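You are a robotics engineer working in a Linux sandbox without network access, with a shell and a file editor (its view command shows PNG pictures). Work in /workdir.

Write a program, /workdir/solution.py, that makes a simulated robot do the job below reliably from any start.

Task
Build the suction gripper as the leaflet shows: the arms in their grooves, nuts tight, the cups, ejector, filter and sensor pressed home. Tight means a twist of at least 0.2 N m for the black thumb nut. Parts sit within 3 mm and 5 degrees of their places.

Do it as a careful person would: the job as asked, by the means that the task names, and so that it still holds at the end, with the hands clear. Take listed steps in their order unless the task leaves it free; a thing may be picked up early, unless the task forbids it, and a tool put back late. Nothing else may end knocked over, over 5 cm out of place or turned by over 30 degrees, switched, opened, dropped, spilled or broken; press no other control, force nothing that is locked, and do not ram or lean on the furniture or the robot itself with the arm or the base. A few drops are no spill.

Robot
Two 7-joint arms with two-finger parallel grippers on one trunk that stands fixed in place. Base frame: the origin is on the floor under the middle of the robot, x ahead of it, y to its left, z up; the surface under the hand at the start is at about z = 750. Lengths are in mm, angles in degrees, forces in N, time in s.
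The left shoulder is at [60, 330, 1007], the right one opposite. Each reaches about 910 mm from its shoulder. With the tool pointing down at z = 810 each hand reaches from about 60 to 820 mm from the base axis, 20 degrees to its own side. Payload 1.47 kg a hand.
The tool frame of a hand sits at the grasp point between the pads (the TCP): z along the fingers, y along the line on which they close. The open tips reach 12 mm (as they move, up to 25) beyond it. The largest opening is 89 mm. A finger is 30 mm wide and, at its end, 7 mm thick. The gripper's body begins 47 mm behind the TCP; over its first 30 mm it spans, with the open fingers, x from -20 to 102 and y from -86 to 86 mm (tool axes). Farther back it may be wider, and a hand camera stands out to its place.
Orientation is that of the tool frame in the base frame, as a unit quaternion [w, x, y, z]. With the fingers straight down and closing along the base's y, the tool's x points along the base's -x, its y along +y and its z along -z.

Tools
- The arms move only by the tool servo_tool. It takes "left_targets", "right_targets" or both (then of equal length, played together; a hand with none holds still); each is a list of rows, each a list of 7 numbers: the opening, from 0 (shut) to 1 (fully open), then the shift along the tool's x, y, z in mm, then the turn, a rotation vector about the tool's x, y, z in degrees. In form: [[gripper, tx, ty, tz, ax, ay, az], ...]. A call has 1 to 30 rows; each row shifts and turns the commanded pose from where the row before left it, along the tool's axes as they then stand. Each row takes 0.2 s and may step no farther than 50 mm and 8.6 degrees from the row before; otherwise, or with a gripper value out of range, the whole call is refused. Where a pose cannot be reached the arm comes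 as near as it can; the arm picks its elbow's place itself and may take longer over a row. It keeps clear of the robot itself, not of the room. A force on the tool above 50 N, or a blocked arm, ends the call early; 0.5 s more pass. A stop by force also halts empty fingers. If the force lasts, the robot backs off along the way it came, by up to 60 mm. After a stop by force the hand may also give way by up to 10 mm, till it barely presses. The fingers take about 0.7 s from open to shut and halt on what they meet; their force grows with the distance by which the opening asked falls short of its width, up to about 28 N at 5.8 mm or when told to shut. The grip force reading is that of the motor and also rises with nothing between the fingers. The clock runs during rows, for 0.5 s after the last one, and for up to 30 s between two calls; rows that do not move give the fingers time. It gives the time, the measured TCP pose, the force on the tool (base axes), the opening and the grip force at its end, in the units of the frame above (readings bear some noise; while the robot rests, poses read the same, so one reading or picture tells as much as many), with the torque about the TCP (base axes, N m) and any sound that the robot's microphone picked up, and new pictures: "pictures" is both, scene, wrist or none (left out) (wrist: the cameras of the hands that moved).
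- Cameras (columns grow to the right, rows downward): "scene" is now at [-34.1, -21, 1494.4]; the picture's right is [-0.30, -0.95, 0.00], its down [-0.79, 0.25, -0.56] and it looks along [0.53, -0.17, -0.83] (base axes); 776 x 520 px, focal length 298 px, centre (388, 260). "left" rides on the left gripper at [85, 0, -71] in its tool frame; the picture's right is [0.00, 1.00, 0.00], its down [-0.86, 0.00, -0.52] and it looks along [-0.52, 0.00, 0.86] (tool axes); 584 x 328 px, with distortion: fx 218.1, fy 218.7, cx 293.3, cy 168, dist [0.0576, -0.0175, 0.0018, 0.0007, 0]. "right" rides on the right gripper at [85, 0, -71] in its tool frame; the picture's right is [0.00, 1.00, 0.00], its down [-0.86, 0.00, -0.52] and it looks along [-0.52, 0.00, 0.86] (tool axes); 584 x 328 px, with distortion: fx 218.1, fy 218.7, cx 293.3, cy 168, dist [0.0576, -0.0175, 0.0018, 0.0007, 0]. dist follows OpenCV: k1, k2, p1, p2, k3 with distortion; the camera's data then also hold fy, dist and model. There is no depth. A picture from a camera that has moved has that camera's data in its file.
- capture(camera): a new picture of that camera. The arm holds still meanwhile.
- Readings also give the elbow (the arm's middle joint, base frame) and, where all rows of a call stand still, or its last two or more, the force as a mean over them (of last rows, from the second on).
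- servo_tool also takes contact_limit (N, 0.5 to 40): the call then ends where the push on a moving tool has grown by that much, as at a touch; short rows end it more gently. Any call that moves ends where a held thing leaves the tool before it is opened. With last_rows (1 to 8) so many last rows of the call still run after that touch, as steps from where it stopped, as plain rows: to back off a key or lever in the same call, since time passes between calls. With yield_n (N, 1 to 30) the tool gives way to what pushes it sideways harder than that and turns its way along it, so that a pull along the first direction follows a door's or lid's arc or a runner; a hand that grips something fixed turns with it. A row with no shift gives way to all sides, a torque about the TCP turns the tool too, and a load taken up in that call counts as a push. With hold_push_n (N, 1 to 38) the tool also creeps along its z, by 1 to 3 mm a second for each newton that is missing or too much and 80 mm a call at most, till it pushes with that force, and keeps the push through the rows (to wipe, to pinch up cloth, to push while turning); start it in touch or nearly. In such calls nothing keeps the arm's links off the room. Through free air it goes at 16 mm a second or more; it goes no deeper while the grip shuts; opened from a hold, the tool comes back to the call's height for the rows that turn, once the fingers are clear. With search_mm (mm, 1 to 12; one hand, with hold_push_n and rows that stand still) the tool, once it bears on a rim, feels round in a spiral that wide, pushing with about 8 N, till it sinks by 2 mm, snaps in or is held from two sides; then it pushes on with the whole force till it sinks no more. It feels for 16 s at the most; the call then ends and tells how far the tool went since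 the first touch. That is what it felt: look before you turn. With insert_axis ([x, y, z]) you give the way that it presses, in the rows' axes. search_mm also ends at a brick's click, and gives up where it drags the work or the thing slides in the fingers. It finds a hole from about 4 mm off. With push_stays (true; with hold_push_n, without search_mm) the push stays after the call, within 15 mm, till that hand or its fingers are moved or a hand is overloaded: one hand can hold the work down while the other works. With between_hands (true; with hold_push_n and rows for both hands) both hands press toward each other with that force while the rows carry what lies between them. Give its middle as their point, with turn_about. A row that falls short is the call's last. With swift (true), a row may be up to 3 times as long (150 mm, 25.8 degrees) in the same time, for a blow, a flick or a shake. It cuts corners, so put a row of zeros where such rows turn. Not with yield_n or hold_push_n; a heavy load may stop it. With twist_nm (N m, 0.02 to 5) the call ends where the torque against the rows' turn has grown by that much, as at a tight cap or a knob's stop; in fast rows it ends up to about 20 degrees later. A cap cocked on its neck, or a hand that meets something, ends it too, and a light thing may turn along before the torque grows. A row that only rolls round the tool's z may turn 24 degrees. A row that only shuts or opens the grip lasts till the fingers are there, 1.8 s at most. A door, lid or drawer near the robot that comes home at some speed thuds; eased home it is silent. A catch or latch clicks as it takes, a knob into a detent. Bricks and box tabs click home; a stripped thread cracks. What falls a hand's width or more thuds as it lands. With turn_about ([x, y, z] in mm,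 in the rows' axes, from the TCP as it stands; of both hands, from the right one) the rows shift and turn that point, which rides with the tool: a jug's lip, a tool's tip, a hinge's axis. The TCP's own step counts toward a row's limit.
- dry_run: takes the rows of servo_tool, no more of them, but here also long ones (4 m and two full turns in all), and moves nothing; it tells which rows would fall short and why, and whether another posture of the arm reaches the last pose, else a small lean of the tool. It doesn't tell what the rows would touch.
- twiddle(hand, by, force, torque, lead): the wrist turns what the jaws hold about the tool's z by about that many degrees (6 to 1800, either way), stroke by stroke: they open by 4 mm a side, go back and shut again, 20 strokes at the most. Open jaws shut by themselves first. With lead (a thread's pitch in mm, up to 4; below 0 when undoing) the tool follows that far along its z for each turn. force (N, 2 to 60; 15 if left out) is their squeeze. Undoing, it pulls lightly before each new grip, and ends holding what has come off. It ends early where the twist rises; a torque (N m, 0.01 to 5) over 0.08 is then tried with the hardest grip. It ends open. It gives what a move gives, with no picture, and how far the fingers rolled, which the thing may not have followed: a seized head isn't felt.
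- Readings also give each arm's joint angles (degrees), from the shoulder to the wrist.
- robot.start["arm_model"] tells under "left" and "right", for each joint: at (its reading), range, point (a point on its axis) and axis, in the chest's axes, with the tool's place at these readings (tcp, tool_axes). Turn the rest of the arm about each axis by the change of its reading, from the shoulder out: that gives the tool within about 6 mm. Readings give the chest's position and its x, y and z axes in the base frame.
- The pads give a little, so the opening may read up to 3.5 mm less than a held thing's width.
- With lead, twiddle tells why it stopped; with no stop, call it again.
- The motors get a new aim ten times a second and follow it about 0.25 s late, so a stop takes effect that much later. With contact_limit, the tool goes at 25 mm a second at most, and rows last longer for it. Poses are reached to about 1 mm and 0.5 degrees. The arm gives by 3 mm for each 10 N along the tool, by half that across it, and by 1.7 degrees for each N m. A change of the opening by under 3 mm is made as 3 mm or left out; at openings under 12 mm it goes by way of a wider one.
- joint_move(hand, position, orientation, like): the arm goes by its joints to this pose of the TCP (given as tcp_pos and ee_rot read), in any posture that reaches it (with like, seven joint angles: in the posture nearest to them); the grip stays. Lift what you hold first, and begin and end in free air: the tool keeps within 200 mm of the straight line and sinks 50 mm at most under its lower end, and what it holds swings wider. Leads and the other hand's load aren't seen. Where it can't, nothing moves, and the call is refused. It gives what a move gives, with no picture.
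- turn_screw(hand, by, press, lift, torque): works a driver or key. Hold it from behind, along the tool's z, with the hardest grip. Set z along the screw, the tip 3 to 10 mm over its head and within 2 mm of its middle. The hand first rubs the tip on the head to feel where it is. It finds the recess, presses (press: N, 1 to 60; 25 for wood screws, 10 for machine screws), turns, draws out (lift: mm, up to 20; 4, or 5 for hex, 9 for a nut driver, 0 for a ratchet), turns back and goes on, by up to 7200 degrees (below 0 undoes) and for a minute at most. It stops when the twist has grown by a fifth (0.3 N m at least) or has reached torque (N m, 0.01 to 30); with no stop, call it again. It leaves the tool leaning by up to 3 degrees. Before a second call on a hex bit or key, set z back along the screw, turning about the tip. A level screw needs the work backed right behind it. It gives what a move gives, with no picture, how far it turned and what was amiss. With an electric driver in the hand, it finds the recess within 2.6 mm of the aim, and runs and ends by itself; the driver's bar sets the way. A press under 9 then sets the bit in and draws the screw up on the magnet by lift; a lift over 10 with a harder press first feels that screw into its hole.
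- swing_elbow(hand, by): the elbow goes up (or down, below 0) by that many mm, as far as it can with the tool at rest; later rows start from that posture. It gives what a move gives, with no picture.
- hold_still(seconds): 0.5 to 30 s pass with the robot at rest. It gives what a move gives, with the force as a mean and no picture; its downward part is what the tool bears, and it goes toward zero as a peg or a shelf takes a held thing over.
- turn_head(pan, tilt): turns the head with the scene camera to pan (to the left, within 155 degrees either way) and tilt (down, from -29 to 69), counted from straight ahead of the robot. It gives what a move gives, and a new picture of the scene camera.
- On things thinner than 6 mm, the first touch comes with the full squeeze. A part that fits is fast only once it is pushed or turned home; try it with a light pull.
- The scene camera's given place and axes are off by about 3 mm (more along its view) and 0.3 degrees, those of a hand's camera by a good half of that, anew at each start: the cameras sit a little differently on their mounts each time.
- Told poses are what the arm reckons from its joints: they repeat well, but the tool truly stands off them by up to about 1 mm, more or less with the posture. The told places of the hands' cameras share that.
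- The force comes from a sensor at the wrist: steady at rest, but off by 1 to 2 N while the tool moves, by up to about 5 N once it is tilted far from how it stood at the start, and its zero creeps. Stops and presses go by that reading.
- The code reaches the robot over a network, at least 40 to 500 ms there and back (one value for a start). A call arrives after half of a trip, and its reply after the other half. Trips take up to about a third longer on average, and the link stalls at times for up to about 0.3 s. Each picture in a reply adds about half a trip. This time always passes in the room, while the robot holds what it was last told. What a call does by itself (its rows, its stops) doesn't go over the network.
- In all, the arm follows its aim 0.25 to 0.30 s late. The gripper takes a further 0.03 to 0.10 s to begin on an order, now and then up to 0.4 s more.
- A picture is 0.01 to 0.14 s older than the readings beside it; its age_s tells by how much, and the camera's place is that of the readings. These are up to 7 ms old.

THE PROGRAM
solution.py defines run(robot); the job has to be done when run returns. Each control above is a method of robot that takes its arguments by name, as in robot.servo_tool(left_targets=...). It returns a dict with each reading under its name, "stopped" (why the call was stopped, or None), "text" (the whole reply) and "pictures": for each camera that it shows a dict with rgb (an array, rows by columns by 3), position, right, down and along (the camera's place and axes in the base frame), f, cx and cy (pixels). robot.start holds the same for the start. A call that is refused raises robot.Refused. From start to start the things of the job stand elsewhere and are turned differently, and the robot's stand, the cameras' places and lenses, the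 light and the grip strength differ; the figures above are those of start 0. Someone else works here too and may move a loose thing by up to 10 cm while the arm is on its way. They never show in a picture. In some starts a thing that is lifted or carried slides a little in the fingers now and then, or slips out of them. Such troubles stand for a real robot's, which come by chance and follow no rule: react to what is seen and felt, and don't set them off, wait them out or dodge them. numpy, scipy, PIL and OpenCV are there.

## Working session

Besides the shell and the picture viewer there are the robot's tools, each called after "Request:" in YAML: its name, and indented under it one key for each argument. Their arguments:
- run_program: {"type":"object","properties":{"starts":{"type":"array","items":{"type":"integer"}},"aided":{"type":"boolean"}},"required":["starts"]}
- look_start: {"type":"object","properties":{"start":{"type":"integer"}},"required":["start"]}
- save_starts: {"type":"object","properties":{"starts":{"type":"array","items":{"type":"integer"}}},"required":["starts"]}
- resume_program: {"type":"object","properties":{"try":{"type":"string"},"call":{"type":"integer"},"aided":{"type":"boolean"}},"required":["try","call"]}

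Start 0 reads:
time_s: 0.0
left_tcp_pos: [445.9, 124.7, 1028.0]
left_ee_rot: [0.0, 0.0, 1.0, 0.0]
left_force: [0.0, 0.0, 0.0]
left_moment: [0.0, 0.0, 0.0]
left_grip_width: 88.8
left_grip_force: 0.0
left_joint angles: [52.0, -8.7, -22.3, 115.6, -3.4, 72.5, -149.1]
left_elbow: [78.1, 338.8, 1304.0]
right_tcp_pos: [418.1, -199.4, 1083.9]
right_ee_rot: [0.0, 0.0, 1.0, 0.0]
right_force: [0.0, 0.0, 0.0]
right_moment: [0.0, 0.0, 0.0]
right_grip_width: 88.8
right_grip_force: 0.0
right_joint angles: [80.8, -30.4, -45.9, 115.8, -21.4, 86.7, -139.5]
right_elbow: [78.0, -450.9, 1278.0]
chest position: [0.1, -0.0, 1007.0]
chest axes: [[1.0, 0.0, 0.0], [0.0, 1.0, 0.0], [0.0, 0.0, 1.0]]
head pan, tilt: [-17.3, 56.0]
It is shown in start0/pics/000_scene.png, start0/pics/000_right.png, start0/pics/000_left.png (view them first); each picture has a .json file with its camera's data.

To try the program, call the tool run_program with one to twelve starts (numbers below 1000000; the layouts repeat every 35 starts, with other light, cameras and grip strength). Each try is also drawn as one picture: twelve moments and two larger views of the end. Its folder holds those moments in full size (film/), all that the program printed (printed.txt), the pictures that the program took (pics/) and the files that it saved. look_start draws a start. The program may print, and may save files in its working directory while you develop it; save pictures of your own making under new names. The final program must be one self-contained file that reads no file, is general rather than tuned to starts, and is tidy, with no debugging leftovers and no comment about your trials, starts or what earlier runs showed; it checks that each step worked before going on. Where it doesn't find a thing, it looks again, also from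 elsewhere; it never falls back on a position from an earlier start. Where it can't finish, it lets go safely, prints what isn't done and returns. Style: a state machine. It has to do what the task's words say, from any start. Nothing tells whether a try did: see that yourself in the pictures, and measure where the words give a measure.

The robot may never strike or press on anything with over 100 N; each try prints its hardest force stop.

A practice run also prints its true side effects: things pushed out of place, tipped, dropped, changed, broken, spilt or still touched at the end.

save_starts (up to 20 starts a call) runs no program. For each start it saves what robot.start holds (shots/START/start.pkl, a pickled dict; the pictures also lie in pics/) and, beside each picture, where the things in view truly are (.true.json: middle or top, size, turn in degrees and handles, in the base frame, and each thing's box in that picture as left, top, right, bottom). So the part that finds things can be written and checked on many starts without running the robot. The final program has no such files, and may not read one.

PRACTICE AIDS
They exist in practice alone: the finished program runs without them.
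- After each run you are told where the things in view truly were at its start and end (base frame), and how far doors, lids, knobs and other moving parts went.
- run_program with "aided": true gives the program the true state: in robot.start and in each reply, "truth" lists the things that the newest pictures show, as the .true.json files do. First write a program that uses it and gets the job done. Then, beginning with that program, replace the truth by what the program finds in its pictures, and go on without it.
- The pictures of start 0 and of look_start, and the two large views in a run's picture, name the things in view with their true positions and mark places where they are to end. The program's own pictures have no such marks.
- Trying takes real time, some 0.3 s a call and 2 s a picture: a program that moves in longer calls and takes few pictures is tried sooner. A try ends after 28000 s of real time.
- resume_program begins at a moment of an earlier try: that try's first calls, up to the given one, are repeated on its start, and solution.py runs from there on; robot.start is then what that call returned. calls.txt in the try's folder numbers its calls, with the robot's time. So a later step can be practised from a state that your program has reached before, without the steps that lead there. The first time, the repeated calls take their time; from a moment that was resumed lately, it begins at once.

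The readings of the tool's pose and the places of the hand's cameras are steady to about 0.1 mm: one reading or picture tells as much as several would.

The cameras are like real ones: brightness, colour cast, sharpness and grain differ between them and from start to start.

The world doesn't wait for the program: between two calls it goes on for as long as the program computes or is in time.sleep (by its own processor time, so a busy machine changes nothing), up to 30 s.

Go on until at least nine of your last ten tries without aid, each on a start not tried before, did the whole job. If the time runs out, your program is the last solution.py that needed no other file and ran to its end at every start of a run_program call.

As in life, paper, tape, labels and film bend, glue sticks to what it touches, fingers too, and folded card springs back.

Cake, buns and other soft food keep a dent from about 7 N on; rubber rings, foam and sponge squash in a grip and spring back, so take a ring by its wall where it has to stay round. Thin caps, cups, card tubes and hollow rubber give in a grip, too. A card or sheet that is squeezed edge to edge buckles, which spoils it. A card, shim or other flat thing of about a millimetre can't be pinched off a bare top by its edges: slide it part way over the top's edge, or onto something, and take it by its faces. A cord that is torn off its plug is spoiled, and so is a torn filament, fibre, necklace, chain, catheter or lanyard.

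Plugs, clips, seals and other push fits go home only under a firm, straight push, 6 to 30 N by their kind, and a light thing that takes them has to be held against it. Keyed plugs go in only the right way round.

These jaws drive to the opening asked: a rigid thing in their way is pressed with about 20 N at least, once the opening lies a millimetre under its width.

```bash
cd /workdir; ls -laR . | head -60; for f in start0/pics/*.json; do echo $f; cat $f; echo; done; nproc; free -g; python3 -V; pip list 2>/dev/null
```

```text
.:
total 16
drwxr-xr-x  4 agent agent 4096 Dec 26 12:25 .
drwxr-xr-x 22 root  root  4096 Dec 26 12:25 ..
drwxr-xr-x  2 agent agent 4096 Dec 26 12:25 pics
drwxr-xr-x  3 agent agent 4096 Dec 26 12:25 start0

./pics:
total 8
drwxr-xr-x 2 agent agent 4096 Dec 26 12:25 .
drwxr-xr-x 4 agent agent 4096 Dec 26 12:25 ..

./start0:
total 12
drwxr-xr-x 3 agent agent 4096 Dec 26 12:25 .
drwxr-xr-x 4 agent agent 4096 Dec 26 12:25 ..
drwxr-xr-x 2 agent agent 4096 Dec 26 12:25 pics

./start0/pics:
total 1036
drwxr-xr-x 2 agent agent   4096 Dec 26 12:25 .
drwxr-xr-x 3 agent agent   4096 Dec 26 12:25 ..
-rw-r--r-- 1 agent agent    269 Jan  1  1970 000_left.json
-rw-r--r-- 1 agent agent 235975 Jan  1  1970 000_left.png
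-rw-r--r-- 1 agent agent    271 Jan  1  1970 000_right.json
-rw-r--r-- 1 agent agent 292370 Jan  1  1970 000_right.png
-rw-r--r-- 1 agent agent    195 Jan  1  1970 000_scene.json
-rw-r--r-- 1 agent agent 507171 Jan  1  1970 000_scene.png
start0/pics/000_left.json
{"position": [360.8, 124.9, 1099.5], "right": [-0.0012, 1.0, -0.0007], "down": [0.8554, 0.0014, 0.5178], "along": [0.5178, 0.0, -0.8554], "f": 218.1, "cx": 293.3, "cy": 168.0, "fy": 218.7, "dist": [0.0576, -0.0175, 0.0018, 0.0007, 0], "model": "radial", "age_s": 0.027}
start0/pics/000_right.json
{"position": [333.6, -199.2, 1154.6], "right": [0.0005, 1.0, -0.0016], "down": [0.8554, 0.0004, 0.518], "along": [0.518, -0.0015, -0.8554], "f": 218.1, "cx": 293.3, "cy": 168.0, "fy": 218.7, "dist": [0.0576, -0.0175, 0.0018, 0.0007, 0], "model": "radial", "age_s": 0.053}
start0/pics/000_scene.json
{"position": [-34.1, -21.0, 1494.4], "right": [-0.2966, -0.955, 0.0], "down": [-0.7915, 0.2458, -0.5596], "along": [0.5344, -0.166, -0.8288], "f": 297.9, "cx": 388.0, "cy": 260.0, "age_s": 0.041}
2
               total        used        free      shared  buff/cache   available
Mem:               3           0           3           0           0           3
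Swap:              0           0           0
Python 3.13.15
```

View /workdir/start0/pics/000_scene.png

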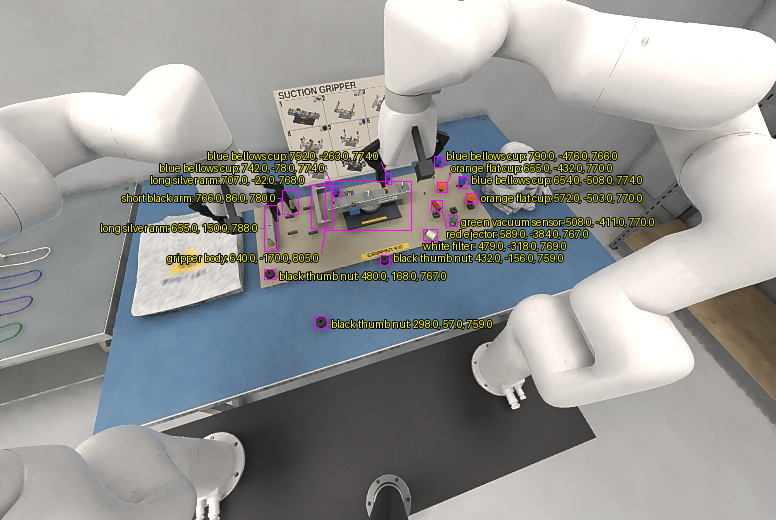

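View /workdir/start0/pics/000_right.png

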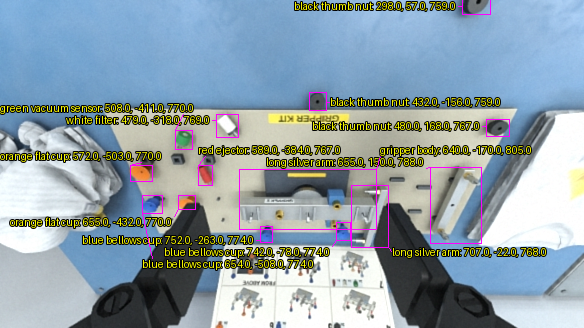

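View /workdir/start0/pics/000_left.png

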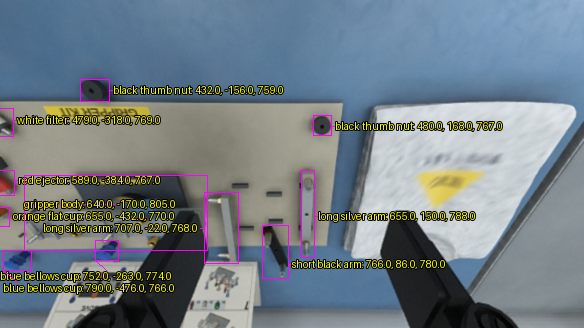

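Request:
save_starts:
  starts: [0,1,2,3,4,5,6,7,8,9,10,11,12,13,14,15,16,17,18,19]

```text
shots/0: start.pkl, pics/000_scene.true.json, pics/000_right.true.json, pics/000_left.true.json
shots/1: start.pkl, pics/000_scene.true.json, pics/000_right.true.json, pics/000_left.true.json
shots/2: start.pkl, pics/000_scene.true.json, pics/000_right.true.json, pics/000_left.true.json
shots/3: start.pkl, pics/000_scene.true.json, pics/000_right.true.json, pics/000_left.true.json
shots/4: start.pkl, pics/000_scene.true.json, pics/000_right.true.json, pics/000_left.true.json
shots/5: start.pkl, pics/000_scene.true.json, pics/000_right.true.json, pics/000_left.true.json
shots/6: start.pkl, pics/000_scene.true.json, pics/000_right.true.json, pics/000_left.true.json
shots/7: start.pkl, pics/000_scene.true.json, pics/000_right.true.json, pics/000_left.true.json
shots/8: start.pkl, pics/000_scene.true.json, pics/000_right.true.json, pics/000_left.true.json
shots/9: start.pkl, pics/000_scene.true.json, pics/000_right.true.json, pics/000_left.true.json
shots/10: start.pkl, pics/000_scene.true.json, pics/000_right.true.json, pics/000_left.true.json
shots/11: start.pkl, pics/000_scene.true.json, pics/000_right.true.json, pics/000_left.true.json
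shots/12: start.pkl, pics/000_scene.true.json, pics/000_right.true.json, pics/000_left.true.json
shots/13: start.pkl, pics/000_scene.true.json, pics/000_right.true.json, pics/000_left.true.json
shots/14: start.pkl, pics/000_scene.true.json, pics/000_right.true.json, pics/000_left.true.json
shots/15: start.pkl, pics/000_scene.true.json, pics/000_right.true.json, pics/000_left.true.json
shots/16: start.pkl, pics/000_scene.true.json, pics/000_right.true.json, pics/000_left.true.json
shots/17: start.pkl, pics/000_scene.true.json, pics/000_right.true.json, pics/000_left.true.json
shots/18: start.pkl, pics/000_scene.true.json, pics/000_right.true.json, pics/000_left.true.json
shots/19: start.pkl, pics/000_scene.true.json, pics/000_right.true.json, pics/000_left.true.json
```

Request:
look_start:
  start: 1

```text
time_s: 0.0
left_tcp_pos: [383.3, 79.8, 1130.3]
left_ee_rot: [0.0, 0.0, 1.0, 0.0]
left_force: [0.0, 0.0, 0.0]
left_moment: [0.0, 0.0, 0.0]
left_grip_width: 88.8
left_grip_force: 0.0
left_joint angles: [39.6, -12.2, -1.6, 103.0, -0.3, 89.3, -142.0]
left_elbow: [53.1, 338.1, 1304.0]
right_tcp_pos: [320.9, -633.9, 1051.2]
right_ee_rot: [0.0, 0.0, 1.0, 0.0]
right_force: [0.0, 0.0, 0.0]
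right_moment: [0.0, 0.0, 0.0]
right_grip_width: 88.8
right_grip_force: 0.1
right_joint angles: [-46.9, -15.3, -2.1, 118.9, -0.6, 76.3, 131.1]
right_elbow: [40.1, -312.0, 1303.2]
chest position: [0.1, -0.0, 1007.0]
chest axes: [[1.0, 0.0, 0.0], [0.0, 1.0, 0.0], [0.0, 0.0, 1.0]]
head pan, tilt: [-7.9, 50.3]
pictures: runs/002_start1/pics/000_scene.png, runs/002_start1/pics/000_right.png, runs/002_start1/pics/000_left.png
```

```bash
cd /workdir; ls shots/0 shots/0/pics; cat shots/0/pics/000_scene.true.json; echo; python3 -c "
import pickle
d=pickle.load(open('shots/0/start.pkl','rb'))
for k,v in d.items():
    if k=='pictures':
        for c,p in v.items(): print(c,{a:(b if a!='rgb' else b.shape) for a,b in p.items()})
    else: print(k,':',v)
"; python3 -c "
import cv2, scipy, numpy, PIL; print(cv2.__version__, scipy.__version__, numpy.__version__, PIL.__version__)"; which gcc g++ cc; python3 -c "import sklearn" ; python3 -c "import torch"; python3 -c "import matplotlib"
```

```text
shots/0:
pics
start.pkl

shots/0/pics:
000_left.json
000_left.png
000_left.true.json
000_right.json
000_right.png
000_right.true.json
000_scene.json
000_scene.png
000_scene.true.json
{"time_s": 0.0, "things": [{"name": "long silver arm", "centre": [655.0, 150.0, 788.0], "size": [20.0, 180.0, 45.0], "yaw": -90.0, "tilt": 0, "foot_top_z": [766.0, 811.0], "box": [264, 205, 277, 251]}, {"name": "short black arm", "centre": [766.0, 86.0, 780.0], "size": [20.0, 124.0, 45.0], "yaw": 106.0, "tilt": 0, "foot_top_z": [758.0, 803.0], "box": [282, 190, 298, 214]}, {"name": "long silver arm", "centre": [707.0, -22.0, 768.0], "size": [20.0, 180.0, 45.0], "yaw": 93.0, "tilt": 90, "foot_top_z": [758.0, 778.0], "box": [311, 185, 332, 228]}, {"name": "black thumb nut", "centre": [298.0, 57.0, 759.0], "size":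 [26.0, 26.0, 19.0], "yaw": 112.0, "tilt": 0, "foot_top_z": [750.0, 769.0], "box": [315, 316, 327, 328]}, {"name": "blue bellows cup", "centre": [742.0, -78.0, 774.0], "size": [30.0, 30.0, 32.0], "yaw": -160.0, "tilt": 0, "foot_top_z": [758.0, 790.0], "box": [331, 186, 340, 197]}, {"name": "blue bellows cup", "centre": [752.0, -263.0, 774.0], "size": [30.0, 30.0, 32.0], "yaw": 45.0, "tilt": 0, "foot_top_z": [758.0, 790.0], "box": [385, 173, 391, 184]}, {"name": "black thumb nut", "centre": [480.0, 168.0, 767.0], "size": [26.0, 26.0, 19.0], "yaw": -130.0, "tilt": 0, "foot_top_z": [758.0, 777.0], "box": [264, 269, 275, 279]}, {"name": "orange flat cup", "centre": [572.0, -503.0, 770.0], "size": [36.0, 36.0, 25.0], "yaw": -60.0, "tilt": 0, "foot_top_z": [758.0, 783.0], "box": [466, 193, 477, 203]}, {"name": "orange flat cup", "centre": [655.0, -432.0, 770.0], "size": [36.0, 36.0, 25.0], "yaw": -90.0, "tilt": 0, "foot_top_z": [758.0, 783.0], "box": [437, 182, 447, 192]}, {"name": "black thumb nut", "centre": [432.0, -156.0, 759.0], "size": [26.0, 26.0, 19.0], "yaw": -110.0, "tilt": 0, "foot_top_z": [750.0, 769.0], "box": [380, 255, 389, 265]}, {"name": "blue bellows cup", "centre": [654.0, -508.0, 774.0], "size": [30.0, 30.0, 32.0], "yaw": -69.0, "tilt": 0, "foot_top_z": [758.0, 790.0], "box": [458, 176, 467, 188]}, {"name": "blue bellows cup", "centre": [790.0, -476.0, 766.0], "size": [30.0, 30.0, 32.0], "yaw": -146.0, "tilt": 0, "foot_top_z": [750.0, 782.0], "box": [434, 156, 442, 167]}, {"name": "red ejector", "centre": [589.0, -384.0, 767.0], "size": [18.0, 18.0, 46.0], "yaw": -77.0, "tilt": 90, "foot_top_z": [757.0, 777.0], "box": [431, 200, 442, 211]}, {"name": "white filter", "centre": [479.0, -318.0, 769.0], "size": [22.0, 22.0, 43.0], "yaw": 124.0, "tilt": 90, "foot_top_z":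 [756.0, 782.0], "box": [423, 229, 437, 240]}, {"name": "green vacuum sensor", "centre": [508.0, -411.0, 770.0], "size": [24.0, 24.0, 34.0], "yaw": 55.0, "tilt": 90, "foot_top_z": [758.0, 782.0], "box": [449, 215, 457, 226]}, {"name": "gripper body", "centre": [640.0, -170.0, 805.0], "size": [270.0, 130.0, 94.0], "yaw": -90.0, "tilt": 0, "foot_top_z": [758.0, 852.0], "box": [325, 181, 411, 230]}]}
stopped : None
text : time_s: 0.0
left_tcp_pos: [445.9, 124.7, 1028.0]
left_ee_rot: [0.0, 0.0, 1.0, 0.0]
left_force: [0.0, 0.0, 0.0]
left_moment: [0.0, 0.0, 0.0]
left_grip_width: 88.8
left_grip_force: 0.0
left_joint angles: [52.0, -8.7, -22.3, 115.6, -3.4, 72.5, -149.1]
left_elbow: [78.1, 338.8, 1304.0]
right_tcp_pos: [418.1, -199.4, 1083.9]
right_ee_rot: [0.0, 0.0, 1.0, 0.0]
right_force: [0.0, 0.0, 0.0]
right_moment: [0.0, 0.0, 0.0]
right_grip_width: 88.8
right_grip_force: 0.0
right_joint angles: [80.8, -30.4, -45.9, 115.8, -21.4, 86.7, -139.5]
right_elbow: [78.0, -450.9, 1278.0]
chest position: [0.1, -0.0, 1007.0]
chest axes: [[1.0, 0.0, 0.0], [0.0, 1.0, 0.0], [0.0, 0.0, 1.0]]
head pan, tilt: [-17.3, 56.0]
time_s : 0.0
left_tcp_pos : [445.9, 124.7, 1028.0]
left_ee_rot : [0.0, 0.0, 1.0, 0.0]
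left_force : [0.0, 0.0, 0.0]
left_moment : [0.0, 0.0, 0.0]
left_grip_width : 88.8
left_grip_force : 0.0
left_joint angles : [52.0, -8.7, -22.3, 115.6, -3.4, 72.5, -149.1]
left_elbow : [78.1, 338.8, 1304.0]
right_tcp_pos : [418.1, -199.4, 1083.9]
right_ee_rot : [0.0, 0.0, 1.0, 0.0]
right_force : [0.0, 0.0, 0.0]
right_moment : [0.0, 0.0, 0.0]
right_grip_width : 88.8
right_grip_force : 0.0
right_joint angles : [80.8, -30.4, -45.9, 115.8, -21.4, 86.7, -139.5]
right_elbow : [78.0, -450.9, 1278.0]
chest position : [0.1, -0.0, 1007.0]
chest axes : [[1.0, 0.0, 0.0], [0.0, 1.0, 0.0], [0.0, 0.0, 1.0]]
head pan, tilt : [-17.3, 56.0]
scene {'position': array([ -34.1,  -21. , 1494.4]), 'right': array([-0.2966, -0.955 ,  0.    ]), 'down': array([-0.7915,  0.2458, -0.5596]), 'along': array([ 0.5344, -0.166 , -0.8288]), 'f': 297.9, 'cx': 388.0, 'cy': 260.0, 'age_s': 0.041, 'rgb': (520, 776, 3)}
right {'position': array([ 333.6, -199.2, 1154.6]), 'right': array([ 5.0e-04,  1.0e+00, -1.6e-03]), 'down': array([8.554e-01, 4.000e-04, 5.180e-01]), 'along': array([ 0.518 , -0.0015, -0.8554]), 'f': 218.1, 'cx': 293.3, 'cy': 168.0, 'fy': 218.7, 'dist': array([ 0.0576, -0.0175,  0.0018,  0.0007,  0.    ]), 'model': 'radial', 'age_s': 0.053, 'rgb': (328, 584, 3)}
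left {'position': array([ 360.8,  124.9, 1099.5]), 'right': array([-1.2e-03,  1.0e+00, -7.0e-04]), 'down': array([0.8554, 0.0014, 0.5178]), 'along': array([ 0.5178,  0.    , -0.8554]), 'f': 218.1, 'cx': 293.3, 'cy': 168.0, 'fy': 218.7, 'dist': array([ 0.0576, -0.0175,  0.0018,  0.0007,  0.    ]), 'model': 'radial', 'age_s': 0.027, 'rgb': (328, 584, 3)}
arm_model : {'left': {'at': [51.96, -8.68, -22.34, 115.57, -3.45, 72.5, -149.06], 'range': [[-175.0, 175.0], [-116.0, 118.0], [-175.0, 175.0], [-3.0, 181.0], [-175.0, 175.0], [-95.0, 178.0], [-175.0, 175.0]], 'point': [[60.0, 330.0, 0.0], [60.0, 330.0, 0.0], [32.7, 364.8, 289.6], [78.0, 339.3, 297.0], [380.7, 163.6, 267.7], [380.7, 163.6, 267.7], [445.9, 124.6, 170.7]], 'axis': [[0.0, 0.0, -1.0], [0.7876, 0.6162, 0.0], [0.093, -0.1189, -0.9885], [0.497, 0.8658, -0.0574], [-0.8184, 0.4897, 0.3007], [0.5135, 0.8581, 0.0], [0.0, 0.0, 1.0]], 'slides': [False, False, False, False, False, False, False], 'tcp': [445.9, 124.6, 21.0], 'tool_axes': [[-1.0, -0.0007, 0.0], [-0.0007, 1.0, 0.0], [0.0, 0.0, -1.0]]}, 'right': {'at': [80.76, -30.4, -45.87, 115.76, -21.38, 86.72, -139.55], 'range': [[-175.0, 175.0], [-116.0, 118.0], [-175.0, 175.0], [-3.0, 181.0], [-175.0, 175.0], [-95.0, 178.0], [-175.0, 175.0]], 'point': [[60.0, -330.0, 0.0], [60.0, -330.0, 0.0], [36.2, -476.3, 252.7], [78.4, -451.3, 271.2], [360.2, -248.4, 323.6], [360.2, -248.4, 323.6], [418.1, -199.2, 226.6]], 'axis': [[0.0, 0.0, 1.0], [-0.987, 0.1606, 0.0], [-0.0813, -0.4994, 0.8625], [-0.5879, 0.7229, 0.3631], [0.7602, 0.6471, -0.0575], [-0.6483, 0.7614, -0.0009], [0.0003, -0.0009, -1.0]], 'slides': [False, False, False, False, False, False, False], 'tcp': [418.2, -199.3, 76.8], 'tool_axes': [[-1.0, 0.0008, -0.0003], [0.0008, 1.0, -0.0009], [0.0003, -0.0009, -1.0]]}}
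4.12.0 1.16.1 2.3.5 12.3.0which: no gcc in (/usr/local/sbin:/usr/local/bin:/usr/sbin:/usr/bin:/sbin:/bin)
which: no g++ in (/usr/local/sbin:/usr/local/bin:/usr/sbin:/usr/bin:/sbin:/bin)
which: no cc in (/usr/local/sbin:/usr/local/bin:/usr/sbin:/usr/bin:/sbin:/bin)
Traceback (most recent call last):
  File "<string>", line 1, in <module>
    import sklearn
ModuleNotFoundError: No module named 'sklearn'
Traceback (most recent call last):
  File "<string>", line 1, in <module>
    import torch
ModuleNotFoundError: No module named 'torch'
Traceback (most recent call last):
  File "<string>", line 1, in <module>
    import matplotlib
ModuleNotFoundError: No module named 'matplotlib'
```

View /workdir/runs/002_start1/pics/000_scene.png

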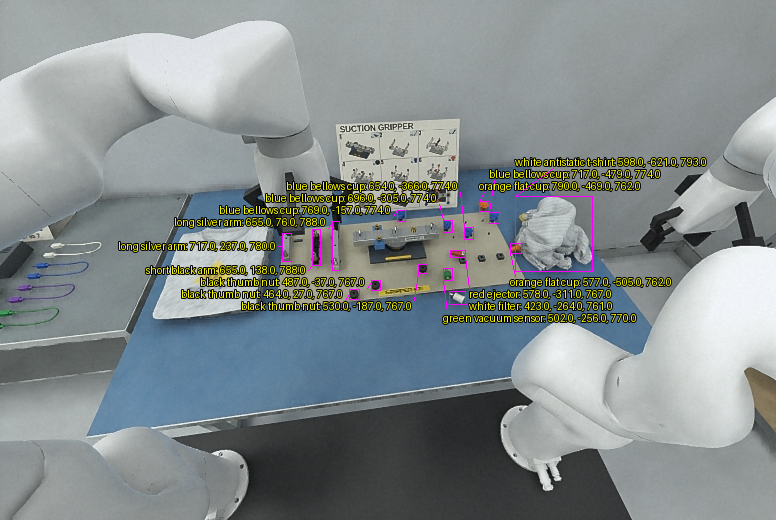

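Request:
save_starts:
  starts: [20,21,22,23,24,25,26,27,28,29,30,31,32,33,34]

```text
shots/20: start.pkl, pics/000_scene.true.json, pics/000_right.true.json, pics/000_left.true.json
shots/21: start.pkl, pics/000_scene.true.json, pics/000_right.true.json, pics/000_left.true.json
shots/22: start.pkl, pics/000_scene.true.json, pics/000_right.true.json, pics/000_left.true.json
shots/23: start.pkl, pics/000_scene.true.json, pics/000_right.true.json, pics/000_left.true.json
shots/24: start.pkl, pics/000_scene.true.json, pics/000_right.true.json, pics/000_left.true.json
shots/25: start.pkl, pics/000_scene.true.json, pics/000_right.true.json, pics/000_left.true.json
shots/26: start.pkl, pics/000_scene.true.json, pics/000_right.true.json, pics/000_left.true.json
shots/27: start.pkl, pics/000_scene.true.json, pics/000_right.true.json, pics/000_left.true.json
shots/28: start.pkl, pics/000_scene.true.json, pics/000_right.true.json, pics/000_left.true.json
shots/29: start.pkl, pics/000_scene.true.json, pics/000_right.true.json, pics/000_left.true.json
shots/30: start.pkl, pics/000_scene.true.json, pics/000_right.true.json, pics/000_left.true.json
shots/31: start.pkl, pics/000_scene.true.json, pics/000_right.true.json, pics/000_left.true.json
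shots/32: start.pkl, pics/000_scene.true.json, pics/000_right.true.json, pics/000_left.true.json
shots/33: start.pkl, pics/000_scene.true.json, pics/000_right.true.json, pics/000_left.true.json
shots/34: start.pkl, pics/000_scene.true.json, pics/000_right.true.json, pics/000_left.true.json
```

```bash
cd /workdir; mkdir -p tmp; cat > tmp/mont.py <<'E'
import cv2, numpy as np, json,sys
def crop(s):
    im=cv2.imread(f'shots/{s}/pics/000_scene.png')
    t=json.load(open(f'shots/{s}/pics/000_scene.true.json'))['things']
    b=[x['box'] for x in t if x['name']=='gripper body']
    cx,cy=(388,220) if not b else ((b[0][0]+b[0][2])//2,(b[0][1]+b[0][3])//2)
    im=cv2.copyMakeBorder(im,200,200,200,200,cv2.BORDER_CONSTANT)
    c=im[cy+200-130:cy+200+120,cx+200-170:cx+200+170]
    c=cv2.resize(c,None,fx=2,fy=2,interpolation=cv2.INTER_CUBIC)
    cv2.putText(c,str(s),(5,25),0,1,(0,0,255),2)
    return c
ss=[int(a) for a in sys.argv[2:]]
rows=[np.hstack([crop(s) for s in ss[i:i+3]]) for i in range(0,len(ss),3)]
cv2.imwrite(sys.argv[1],np.vstack(rows))
E
python3 tmp/mont.py tmp/m0.png 0 1 2 3 4 5 6 7 8; python3 tmp/mont.py tmp/m1.png 9 10 11 12 13 14 15 16 17
```

```text
(no output)
```

View /workdir/tmp/m0.png

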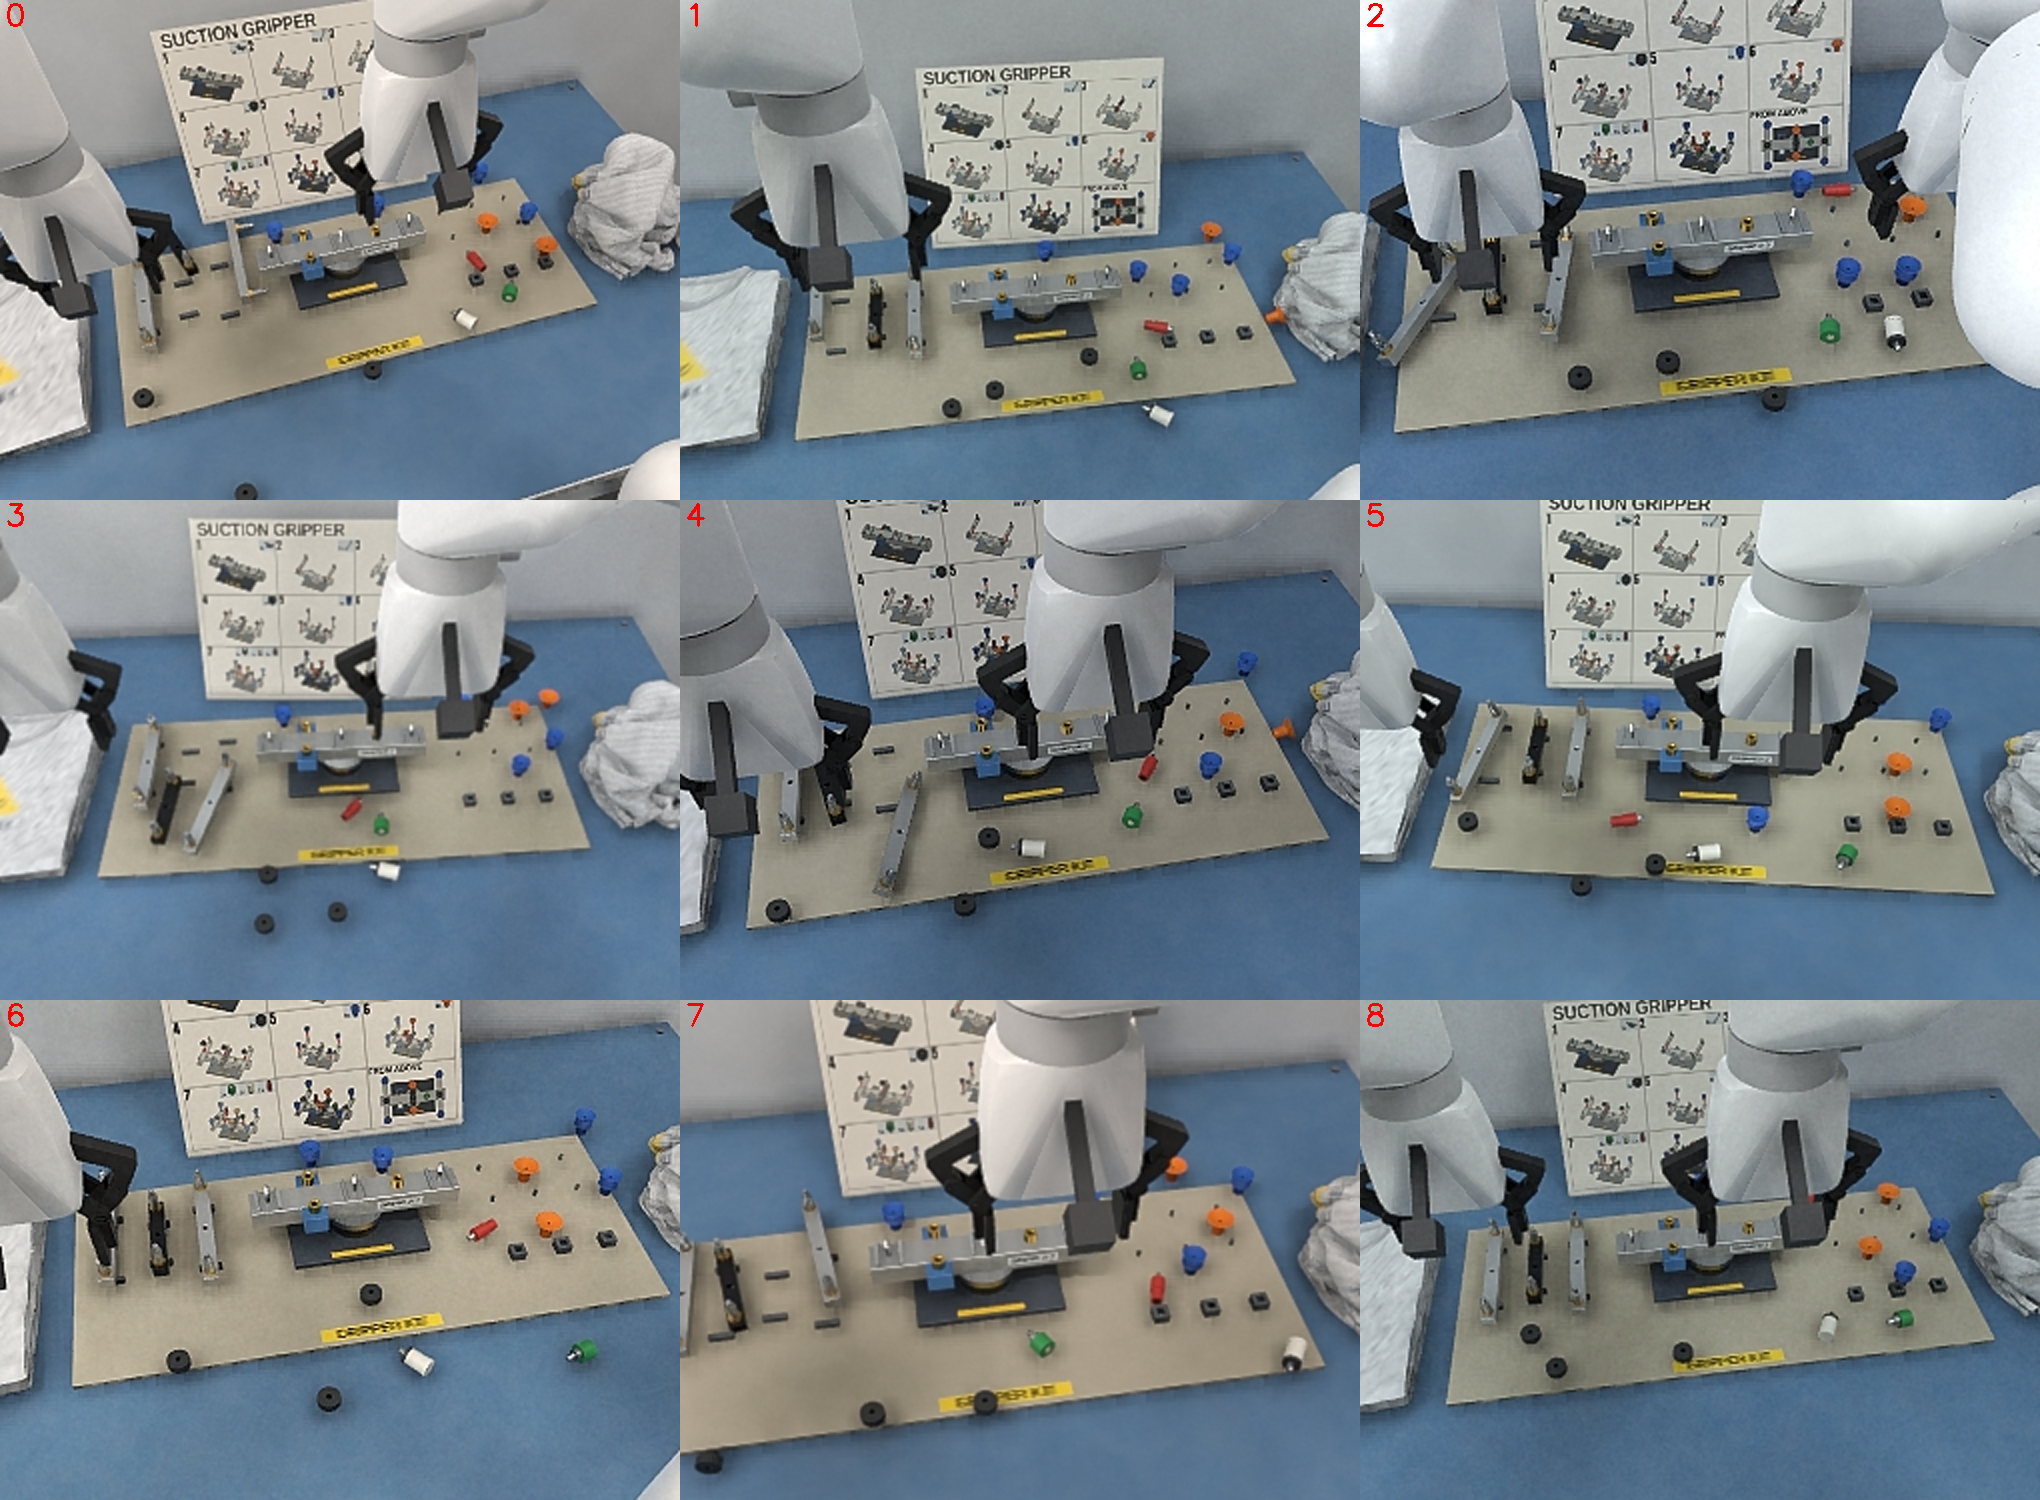

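```bash
cd /workdir; cat > tmp/tab.py <<'E'
import json, numpy as np, pickle, collections
A={}
for s in range(35):
    th={}
    for c in ['scene','left','right']:
        for t in json.load(open(f'shots/{s}/pics/000_{c}.true.json'))['things']:
            th[(t['name'],tuple(t['centre']))]=t
    A[s]=list(th.values())
pickle.dump(A,open('tmp/truth0.pkl','wb'))
by=collections.defaultdict(list)
for s in A:
    for t in A[s]: by[t['name']].append((s,t))
for n,l in by.items():
    print('==',n,len(l),l[0][1]['size'], set(k for s,t in l for k in t))
    if n in('gripper body',) or 'arm' in n or n in ('red ejector','white filter','green vacuum sensor'):
        print('; '.join(f"{s}:{[int(v) for v in t['centre']]} y{int(t['yaw'])} t{t['tilt']}".replace(' ','') for s,t in l))
    else:
        c=np.array([t['centre'] for s,t in l]); print(c.min(0),c.max(0),collections.Counter(t['tilt'] for s,t in l),collections.Counter(t['centre'][2] for s,t in l))
E
python3 tmp/tab.py
```

```text
== long silver arm 70 [20.0, 180.0, 45.0] {'centre', 'tilt', 'yaw', 'size', 'box', 'foot_top_z', 'name'}
0:[655,150,788]y-90t0; 0:[707,-22,768]y93t90; 1:[717,237,780]y-87t0; 1:[655,76,788]y-90t0; 2:[620,176,783]y-118t27; 2:[630,8,787]y79t4; 3:[655,300,788]y-90t0; 3:[563,191,786]y-107t4; 4:[655,200,788]y-90t0; 4:[547,57,783]y-106t26; 5:[642,274,787]y-101t16; 5:[655,126,788]y-90t0; 6:[728,154,788]y-91t0; 6:[705,26,788]y-90t0; 7:[669,299,780]y-88t0; 7:[711,131,788]y99t0; 8:[655,200,788]y-90t0; 8:[655,76,788]y-90t0; 9:[625,156,788]y118t0; 9:[751,72,780]y1t0; 10:[723,297,780]y-84t0; 10:[789,-120,772]y1t0; 11:[635,273,773]y-87t48; 11:[767,3,780]y11t0; 12:[655,300,788]y-90t0; 12:[655,176,788]y-90t0; 13:[655,250,788]y-90t0; 13:[655,126,788]y-90t0; 14:[724,229,780]y69t0; 14:[730,83,780]y-1t0; 15:[626,228,785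]y-104t3; 15:[761,-32,780]y-177t0; 16:[655,200,788]y-90t0; 16:[785,-31,772]y-1t0; 17:[655,200,788]y-90t0; 17:[541,16,780]y-180t0; 18:[653,237,784]y-74t13; 18:[757,-69,780]y176t0; 19:[632,395,780]y-103t0; 19:[655,226,788]y-90t0; 20:[769,248,780]y-88t0; 20:[705,76,788]y-90t0; 21:[616,279,784]y76t3; 21:[723,119,787]y104t8; 22:[655,150,788]y-90t0; 22:[655,26,788]y-90t0; 23:[639,289,780]y-75t0; 23:[655,126,788]y-90t0; 24:[686,233,780]y-100t0; 24:[655,76,788]y-90t0; 25:[633,319,783]y-118t26; 25:[655,176,788]y-90t0; 26:[655,250,788]y-90t0; 26:[655,126,788]y-90t0; 27:[655,200,788]y-90t0; 27:[655,76,788]y-90t0; 28:[630,342,783]y83t28; 28:[762,152,780]y-6t0; 29:[717,286,780]y84t0; 29:[705,126,788]y-90t0; 30:[656,322,774]y-94t41; 30:[536,75,780]y2t0; 31:[591,274,772]y90t48; 31:[743,-202,780]y-3t0; 32:[671,238,780]y-80t0; 32:[729,48,780]y-84t0; 33:[663,269,786]y-100t3; 33:[645,72,768]y94t90; 34:[625,202,788]y83t0; 34:[546,77,780]y-2t0
== short black arm 35 [20.0, 124.0, 45.0] {'centre', 'tilt', 'yaw', 'size', 'box', 'foot_top_z', 'name'}
0:[766,86,780]y106t0; 1:[655,138,788]y-90t0; 2:[655,88,788]y-90t0; 3:[561,260,785]y-97t4; 4:[642,151,788]y-78t0; 5:[655,188,788]y-90t0; 6:[705,88,788]y-90t0; 7:[666,241,785]y101t5; 8:[655,138,788]y-90t0; 9:[651,263,772]y90t0; 10:[693,224,782]y-67t32; 11:[620,136,788]y-80t0; 12:[691,228,788]y-92t0; 13:[662,150,779]y87t54; 14:[635,147,788]y95t0; 15:[672,116,787]y-38t8; 16:[655,138,788]y-90t0; 17:[733,155,784]y-96t6; 18:[749,137,783]y68t6; 19:[674,320,780]y75t0; 20:[705,138,788]y-90t0; 21:[655,188,788]y-90t0; 22:[655,88,788]y-90t0; 23:[652,205,786]y111t5; 24:[740,130,784]y-101t6; 25:[620,233,788]y-86t0; 26:[655,188,788]y-90t0; 27:[671,178,780]y94t49; 28:[598,285,788]y-88t9; 29:[705,188,788]y-90t0; 30:[675,171,786]y-141t14; 31:[700,118,788]y-171t0; 32:[674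,88,768]y95t90; 33:[655,188,788]y-90t0; 34:[721,94,768]y129t90
== black thumb nut 105 [26.0, 26.0, 19.0] {'centre', 'tilt', 'yaw', 'size', 'box', 'foot_top_z', 'name'}
[ 291. -251.  759.] [592. 298. 767.] Counter({0: 99, 90: 5, 55: 1}) Counter({767.0: 63, 759.0: 36, 763.0: 5, 761.0: 1})
== blue bellows cup 140 [30.0, 30.0, 32.0] {'centre', 'tilt', 'yaw', 'size', 'box', 'foot_top_z', 'name'}
[ 538. -552.  763.] [867.  79. 774.] Counter({0: 128, 180: 7, 156: 2, 155: 1, 85: 1, 149: 1}) Counter({774.0: 97, 766.0: 38, 771.0: 4, 763.0: 1})
== orange flat cup 70 [36.0, 36.0, 25.0] {'centre', 'tilt', 'yaw', 'size', 'box', 'foot_top_z', 'name'}
[ 557. -558.  762.] [ 842. -215.  770.] Counter({0: 66, 67: 2, 68: 1, 69: 1}) Counter({770.0: 52, 762.0: 18})
== red ejector 35 [18.0, 18.0, 46.0] {'centre', 'tilt', 'yaw', 'size', 'box', 'foot_top_z', 'name'}
0:[589,-384,767]y-77t90; 1:[578,-311,767]y65t90; 2:[751,-389,767]y77t90; 3:[543,-32,767]y139t90; 4:[607,-288,767]y55t90; 5:[536,43,767]y75t90; 6:[642,-333,767]y-63t90; 7:[590,-277,767]y162t90; 8:[752,-309,767]y11t90; 9:[805,-107,759]y-104t90; 10:[551,-128,767]y55t90; 11:[759,-220,767]y-83t90; 12:[579,-194,767]y58t90; 13:[598,-297,767]y-42t90; 14:[736,-329,767]y139t90; 15:[766,-334,767]y-142t90; 16:[801,-316,759]y104t90; 17:[733,-226,767]y47t90; 18:[747,-267,767]y-122t90; 19:[655,-152,767]y-39t90; 20:[595,-186,767]y76t90; 21:[587,-242,767]y-26t90; 22:[548,-177,767]y-1t90; 23:[552,-33,767]y120t90; 24:[739,-270,767]y4t90; 25:[855,-252,759]y-7t90; 26:[656,-239,767]y158t90; 27:[736,-260,767]y46t90; 28:[732,-73,767]y-78t90; 29:[760,-279,767]y-53t90; 30:[643,-288,767]y108t90; 31:[575,-280,767]y11t90; 32:[726,-169,767]y178t90; 33:[546,-147,767]y-26t90; 34:[584,-330,767]y-64t90
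== white filter 35 [22.0, 22.0, 43.0] {'centre', 'tilt', 'yaw', 'size', 'box', 'foot_top_z', 'name'}
0:[479,-318,769]y124t90; 1:[423,-264,761]y49t90; 2:[495,-378,769]y-163t90; 3:[431,-71,761]y69t90; 4:[498,-97,769]y163t90; 5:[485,-61,769]y52t90; 6:[462,-196,761]y41t90; 7:[460,-401,769]y148t90; 8:[499,-266,769]y0t90; 9:[495,-509,761]y-84t90; 10:[394,-377,761]y-139t90; 11:[484,-417,769]y47t90; 12:[479,-421,761]y-70t90; 13:[474,-146,769]y-32t90; 14:[361,-416,761]y34t90; 15:[386,-156,761]y-2t90; 16:[342,-369,761]y-19t90; 17:[475,-109,769]y100t90; 18:[321,-334,761]y11t90; 19:[336,-126,761]y9t90; 20:[568,-415,769]y-104t90; 21:[454,-186,768]y-107t88; 22:[538,-534,769]y-66t90; 23:[470,-155,769]y81t90; 24:[381,-364,761]y41t90; 25:[515,-37,769]y71t90; 26:[521,-121,769]y4t90; 27:[460,-319,769]y-116t93; 28:[490,-39,769]y-148t90; 29:[519,-255,769]y143t90; 30:[337,-361,761]y-10t90; 31:[485,-180,769]y-165t90; 32:[416,-260,761]y43t90; 33:[505,-172,769]y109t90; 34:[338,-464,761]y15t90
== green vacuum sensor 35 [24.0, 24.0, 34.0] {'centre', 'tilt', 'yaw', 'size', 'box', 'foot_top_z', 'name'}
0:[508,-411,770]y55t90; 1:[502,-256,770]y-7t90; 2:[519,-305,770]y-16t90; 3:[511,-74,770]y-6t90; 4:[528,-245,770]y59t90; 5:[486,-248,770]y146t90; 6:[432,-389,762]y15t90; 7:[529,-117,770]y29t90; 8:[493,-362,770]y97t90; 9:[429,-454,767]y-173t180; 10:[474,-221,770]y-64t90; 11:[477,-344,770]y38t90; 12:[505,-180,770]y-18t90; 13:[534,-289,770]y108t90; 14:[511,-433,770]y-75t90; 15:[529,-361,770]y-118t90; 16:[411,-225,762]y30t90; 17:[428,-207,762]y-141t90; 18:[501,-236,770]y-162t90; 19:[458,-320,770]y-174t90; 20:[450,-281,762]y52t90; 21:[463,-116,770]y145t90; 22:[486,-375,770]y179t90; 23:[425,-247,762]y-178t90; 24:[469,-442,770]y73t90; 25:[524,-387,770]y-131t90; 26:[441,-225,762]y12t90; 27:[553,-416,770]y-59t90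; 28:[536,-175,770]y-70t90; 29:[371,-169,762]y10t90; 30:[519,-449,762]y-165t90; 31:[521,-238,770]y50t90; 32:[458,-511,767]y-109t180; 33:[506,-426,770]y-172t91; 34:[480,-371,770]y13t90
== gripper body 22 [270.0, 130.0, 94.0] {'centre', 'tilt', 'yaw', 'size', 'box', 'foot_top_z', 'name'}
0:[640,-170,805]y-90t0; 2:[640,-170,805]y-90t0; 3:[640,-20,805]y-90t0; 4:[640,-120,805]y-90t0; 5:[640,-70,805]y-90t0; 8:[640,-120,805]y-90t0; 9:[640,-120,805]y-90t0; 10:[640,-70,805]y-90t0; 11:[640,-120,805]y-90t0; 12:[640,-20,805]y-90t0; 13:[640,-70,805]y-90t0; 14:[640,-120,805]y-90t0; 17:[640,-120,805]y-90t0; 19:[640,30,805]y-90t0; 21:[640,-70,805]y-90t0; 23:[640,-70,805]y-90t0; 24:[640,-120,805]y-90t0; 28:[640,-20,805]y-90t0; 30:[640,-70,805]y-90t0; 31:[640,-120,805]y-90t0; 32:[640,-120,805]y-90t0; 33:[640,-70,805]y-90t0Traceback (most recent call last):
  File "/workdir/tmp/tab.py", line 14, in <module>
    print('==',n,len(l),l[0][1]['size'], set(k for s,t in l for k in t))
                        ~~~~~~~^^^^^^^^
KeyError: 'size'
```

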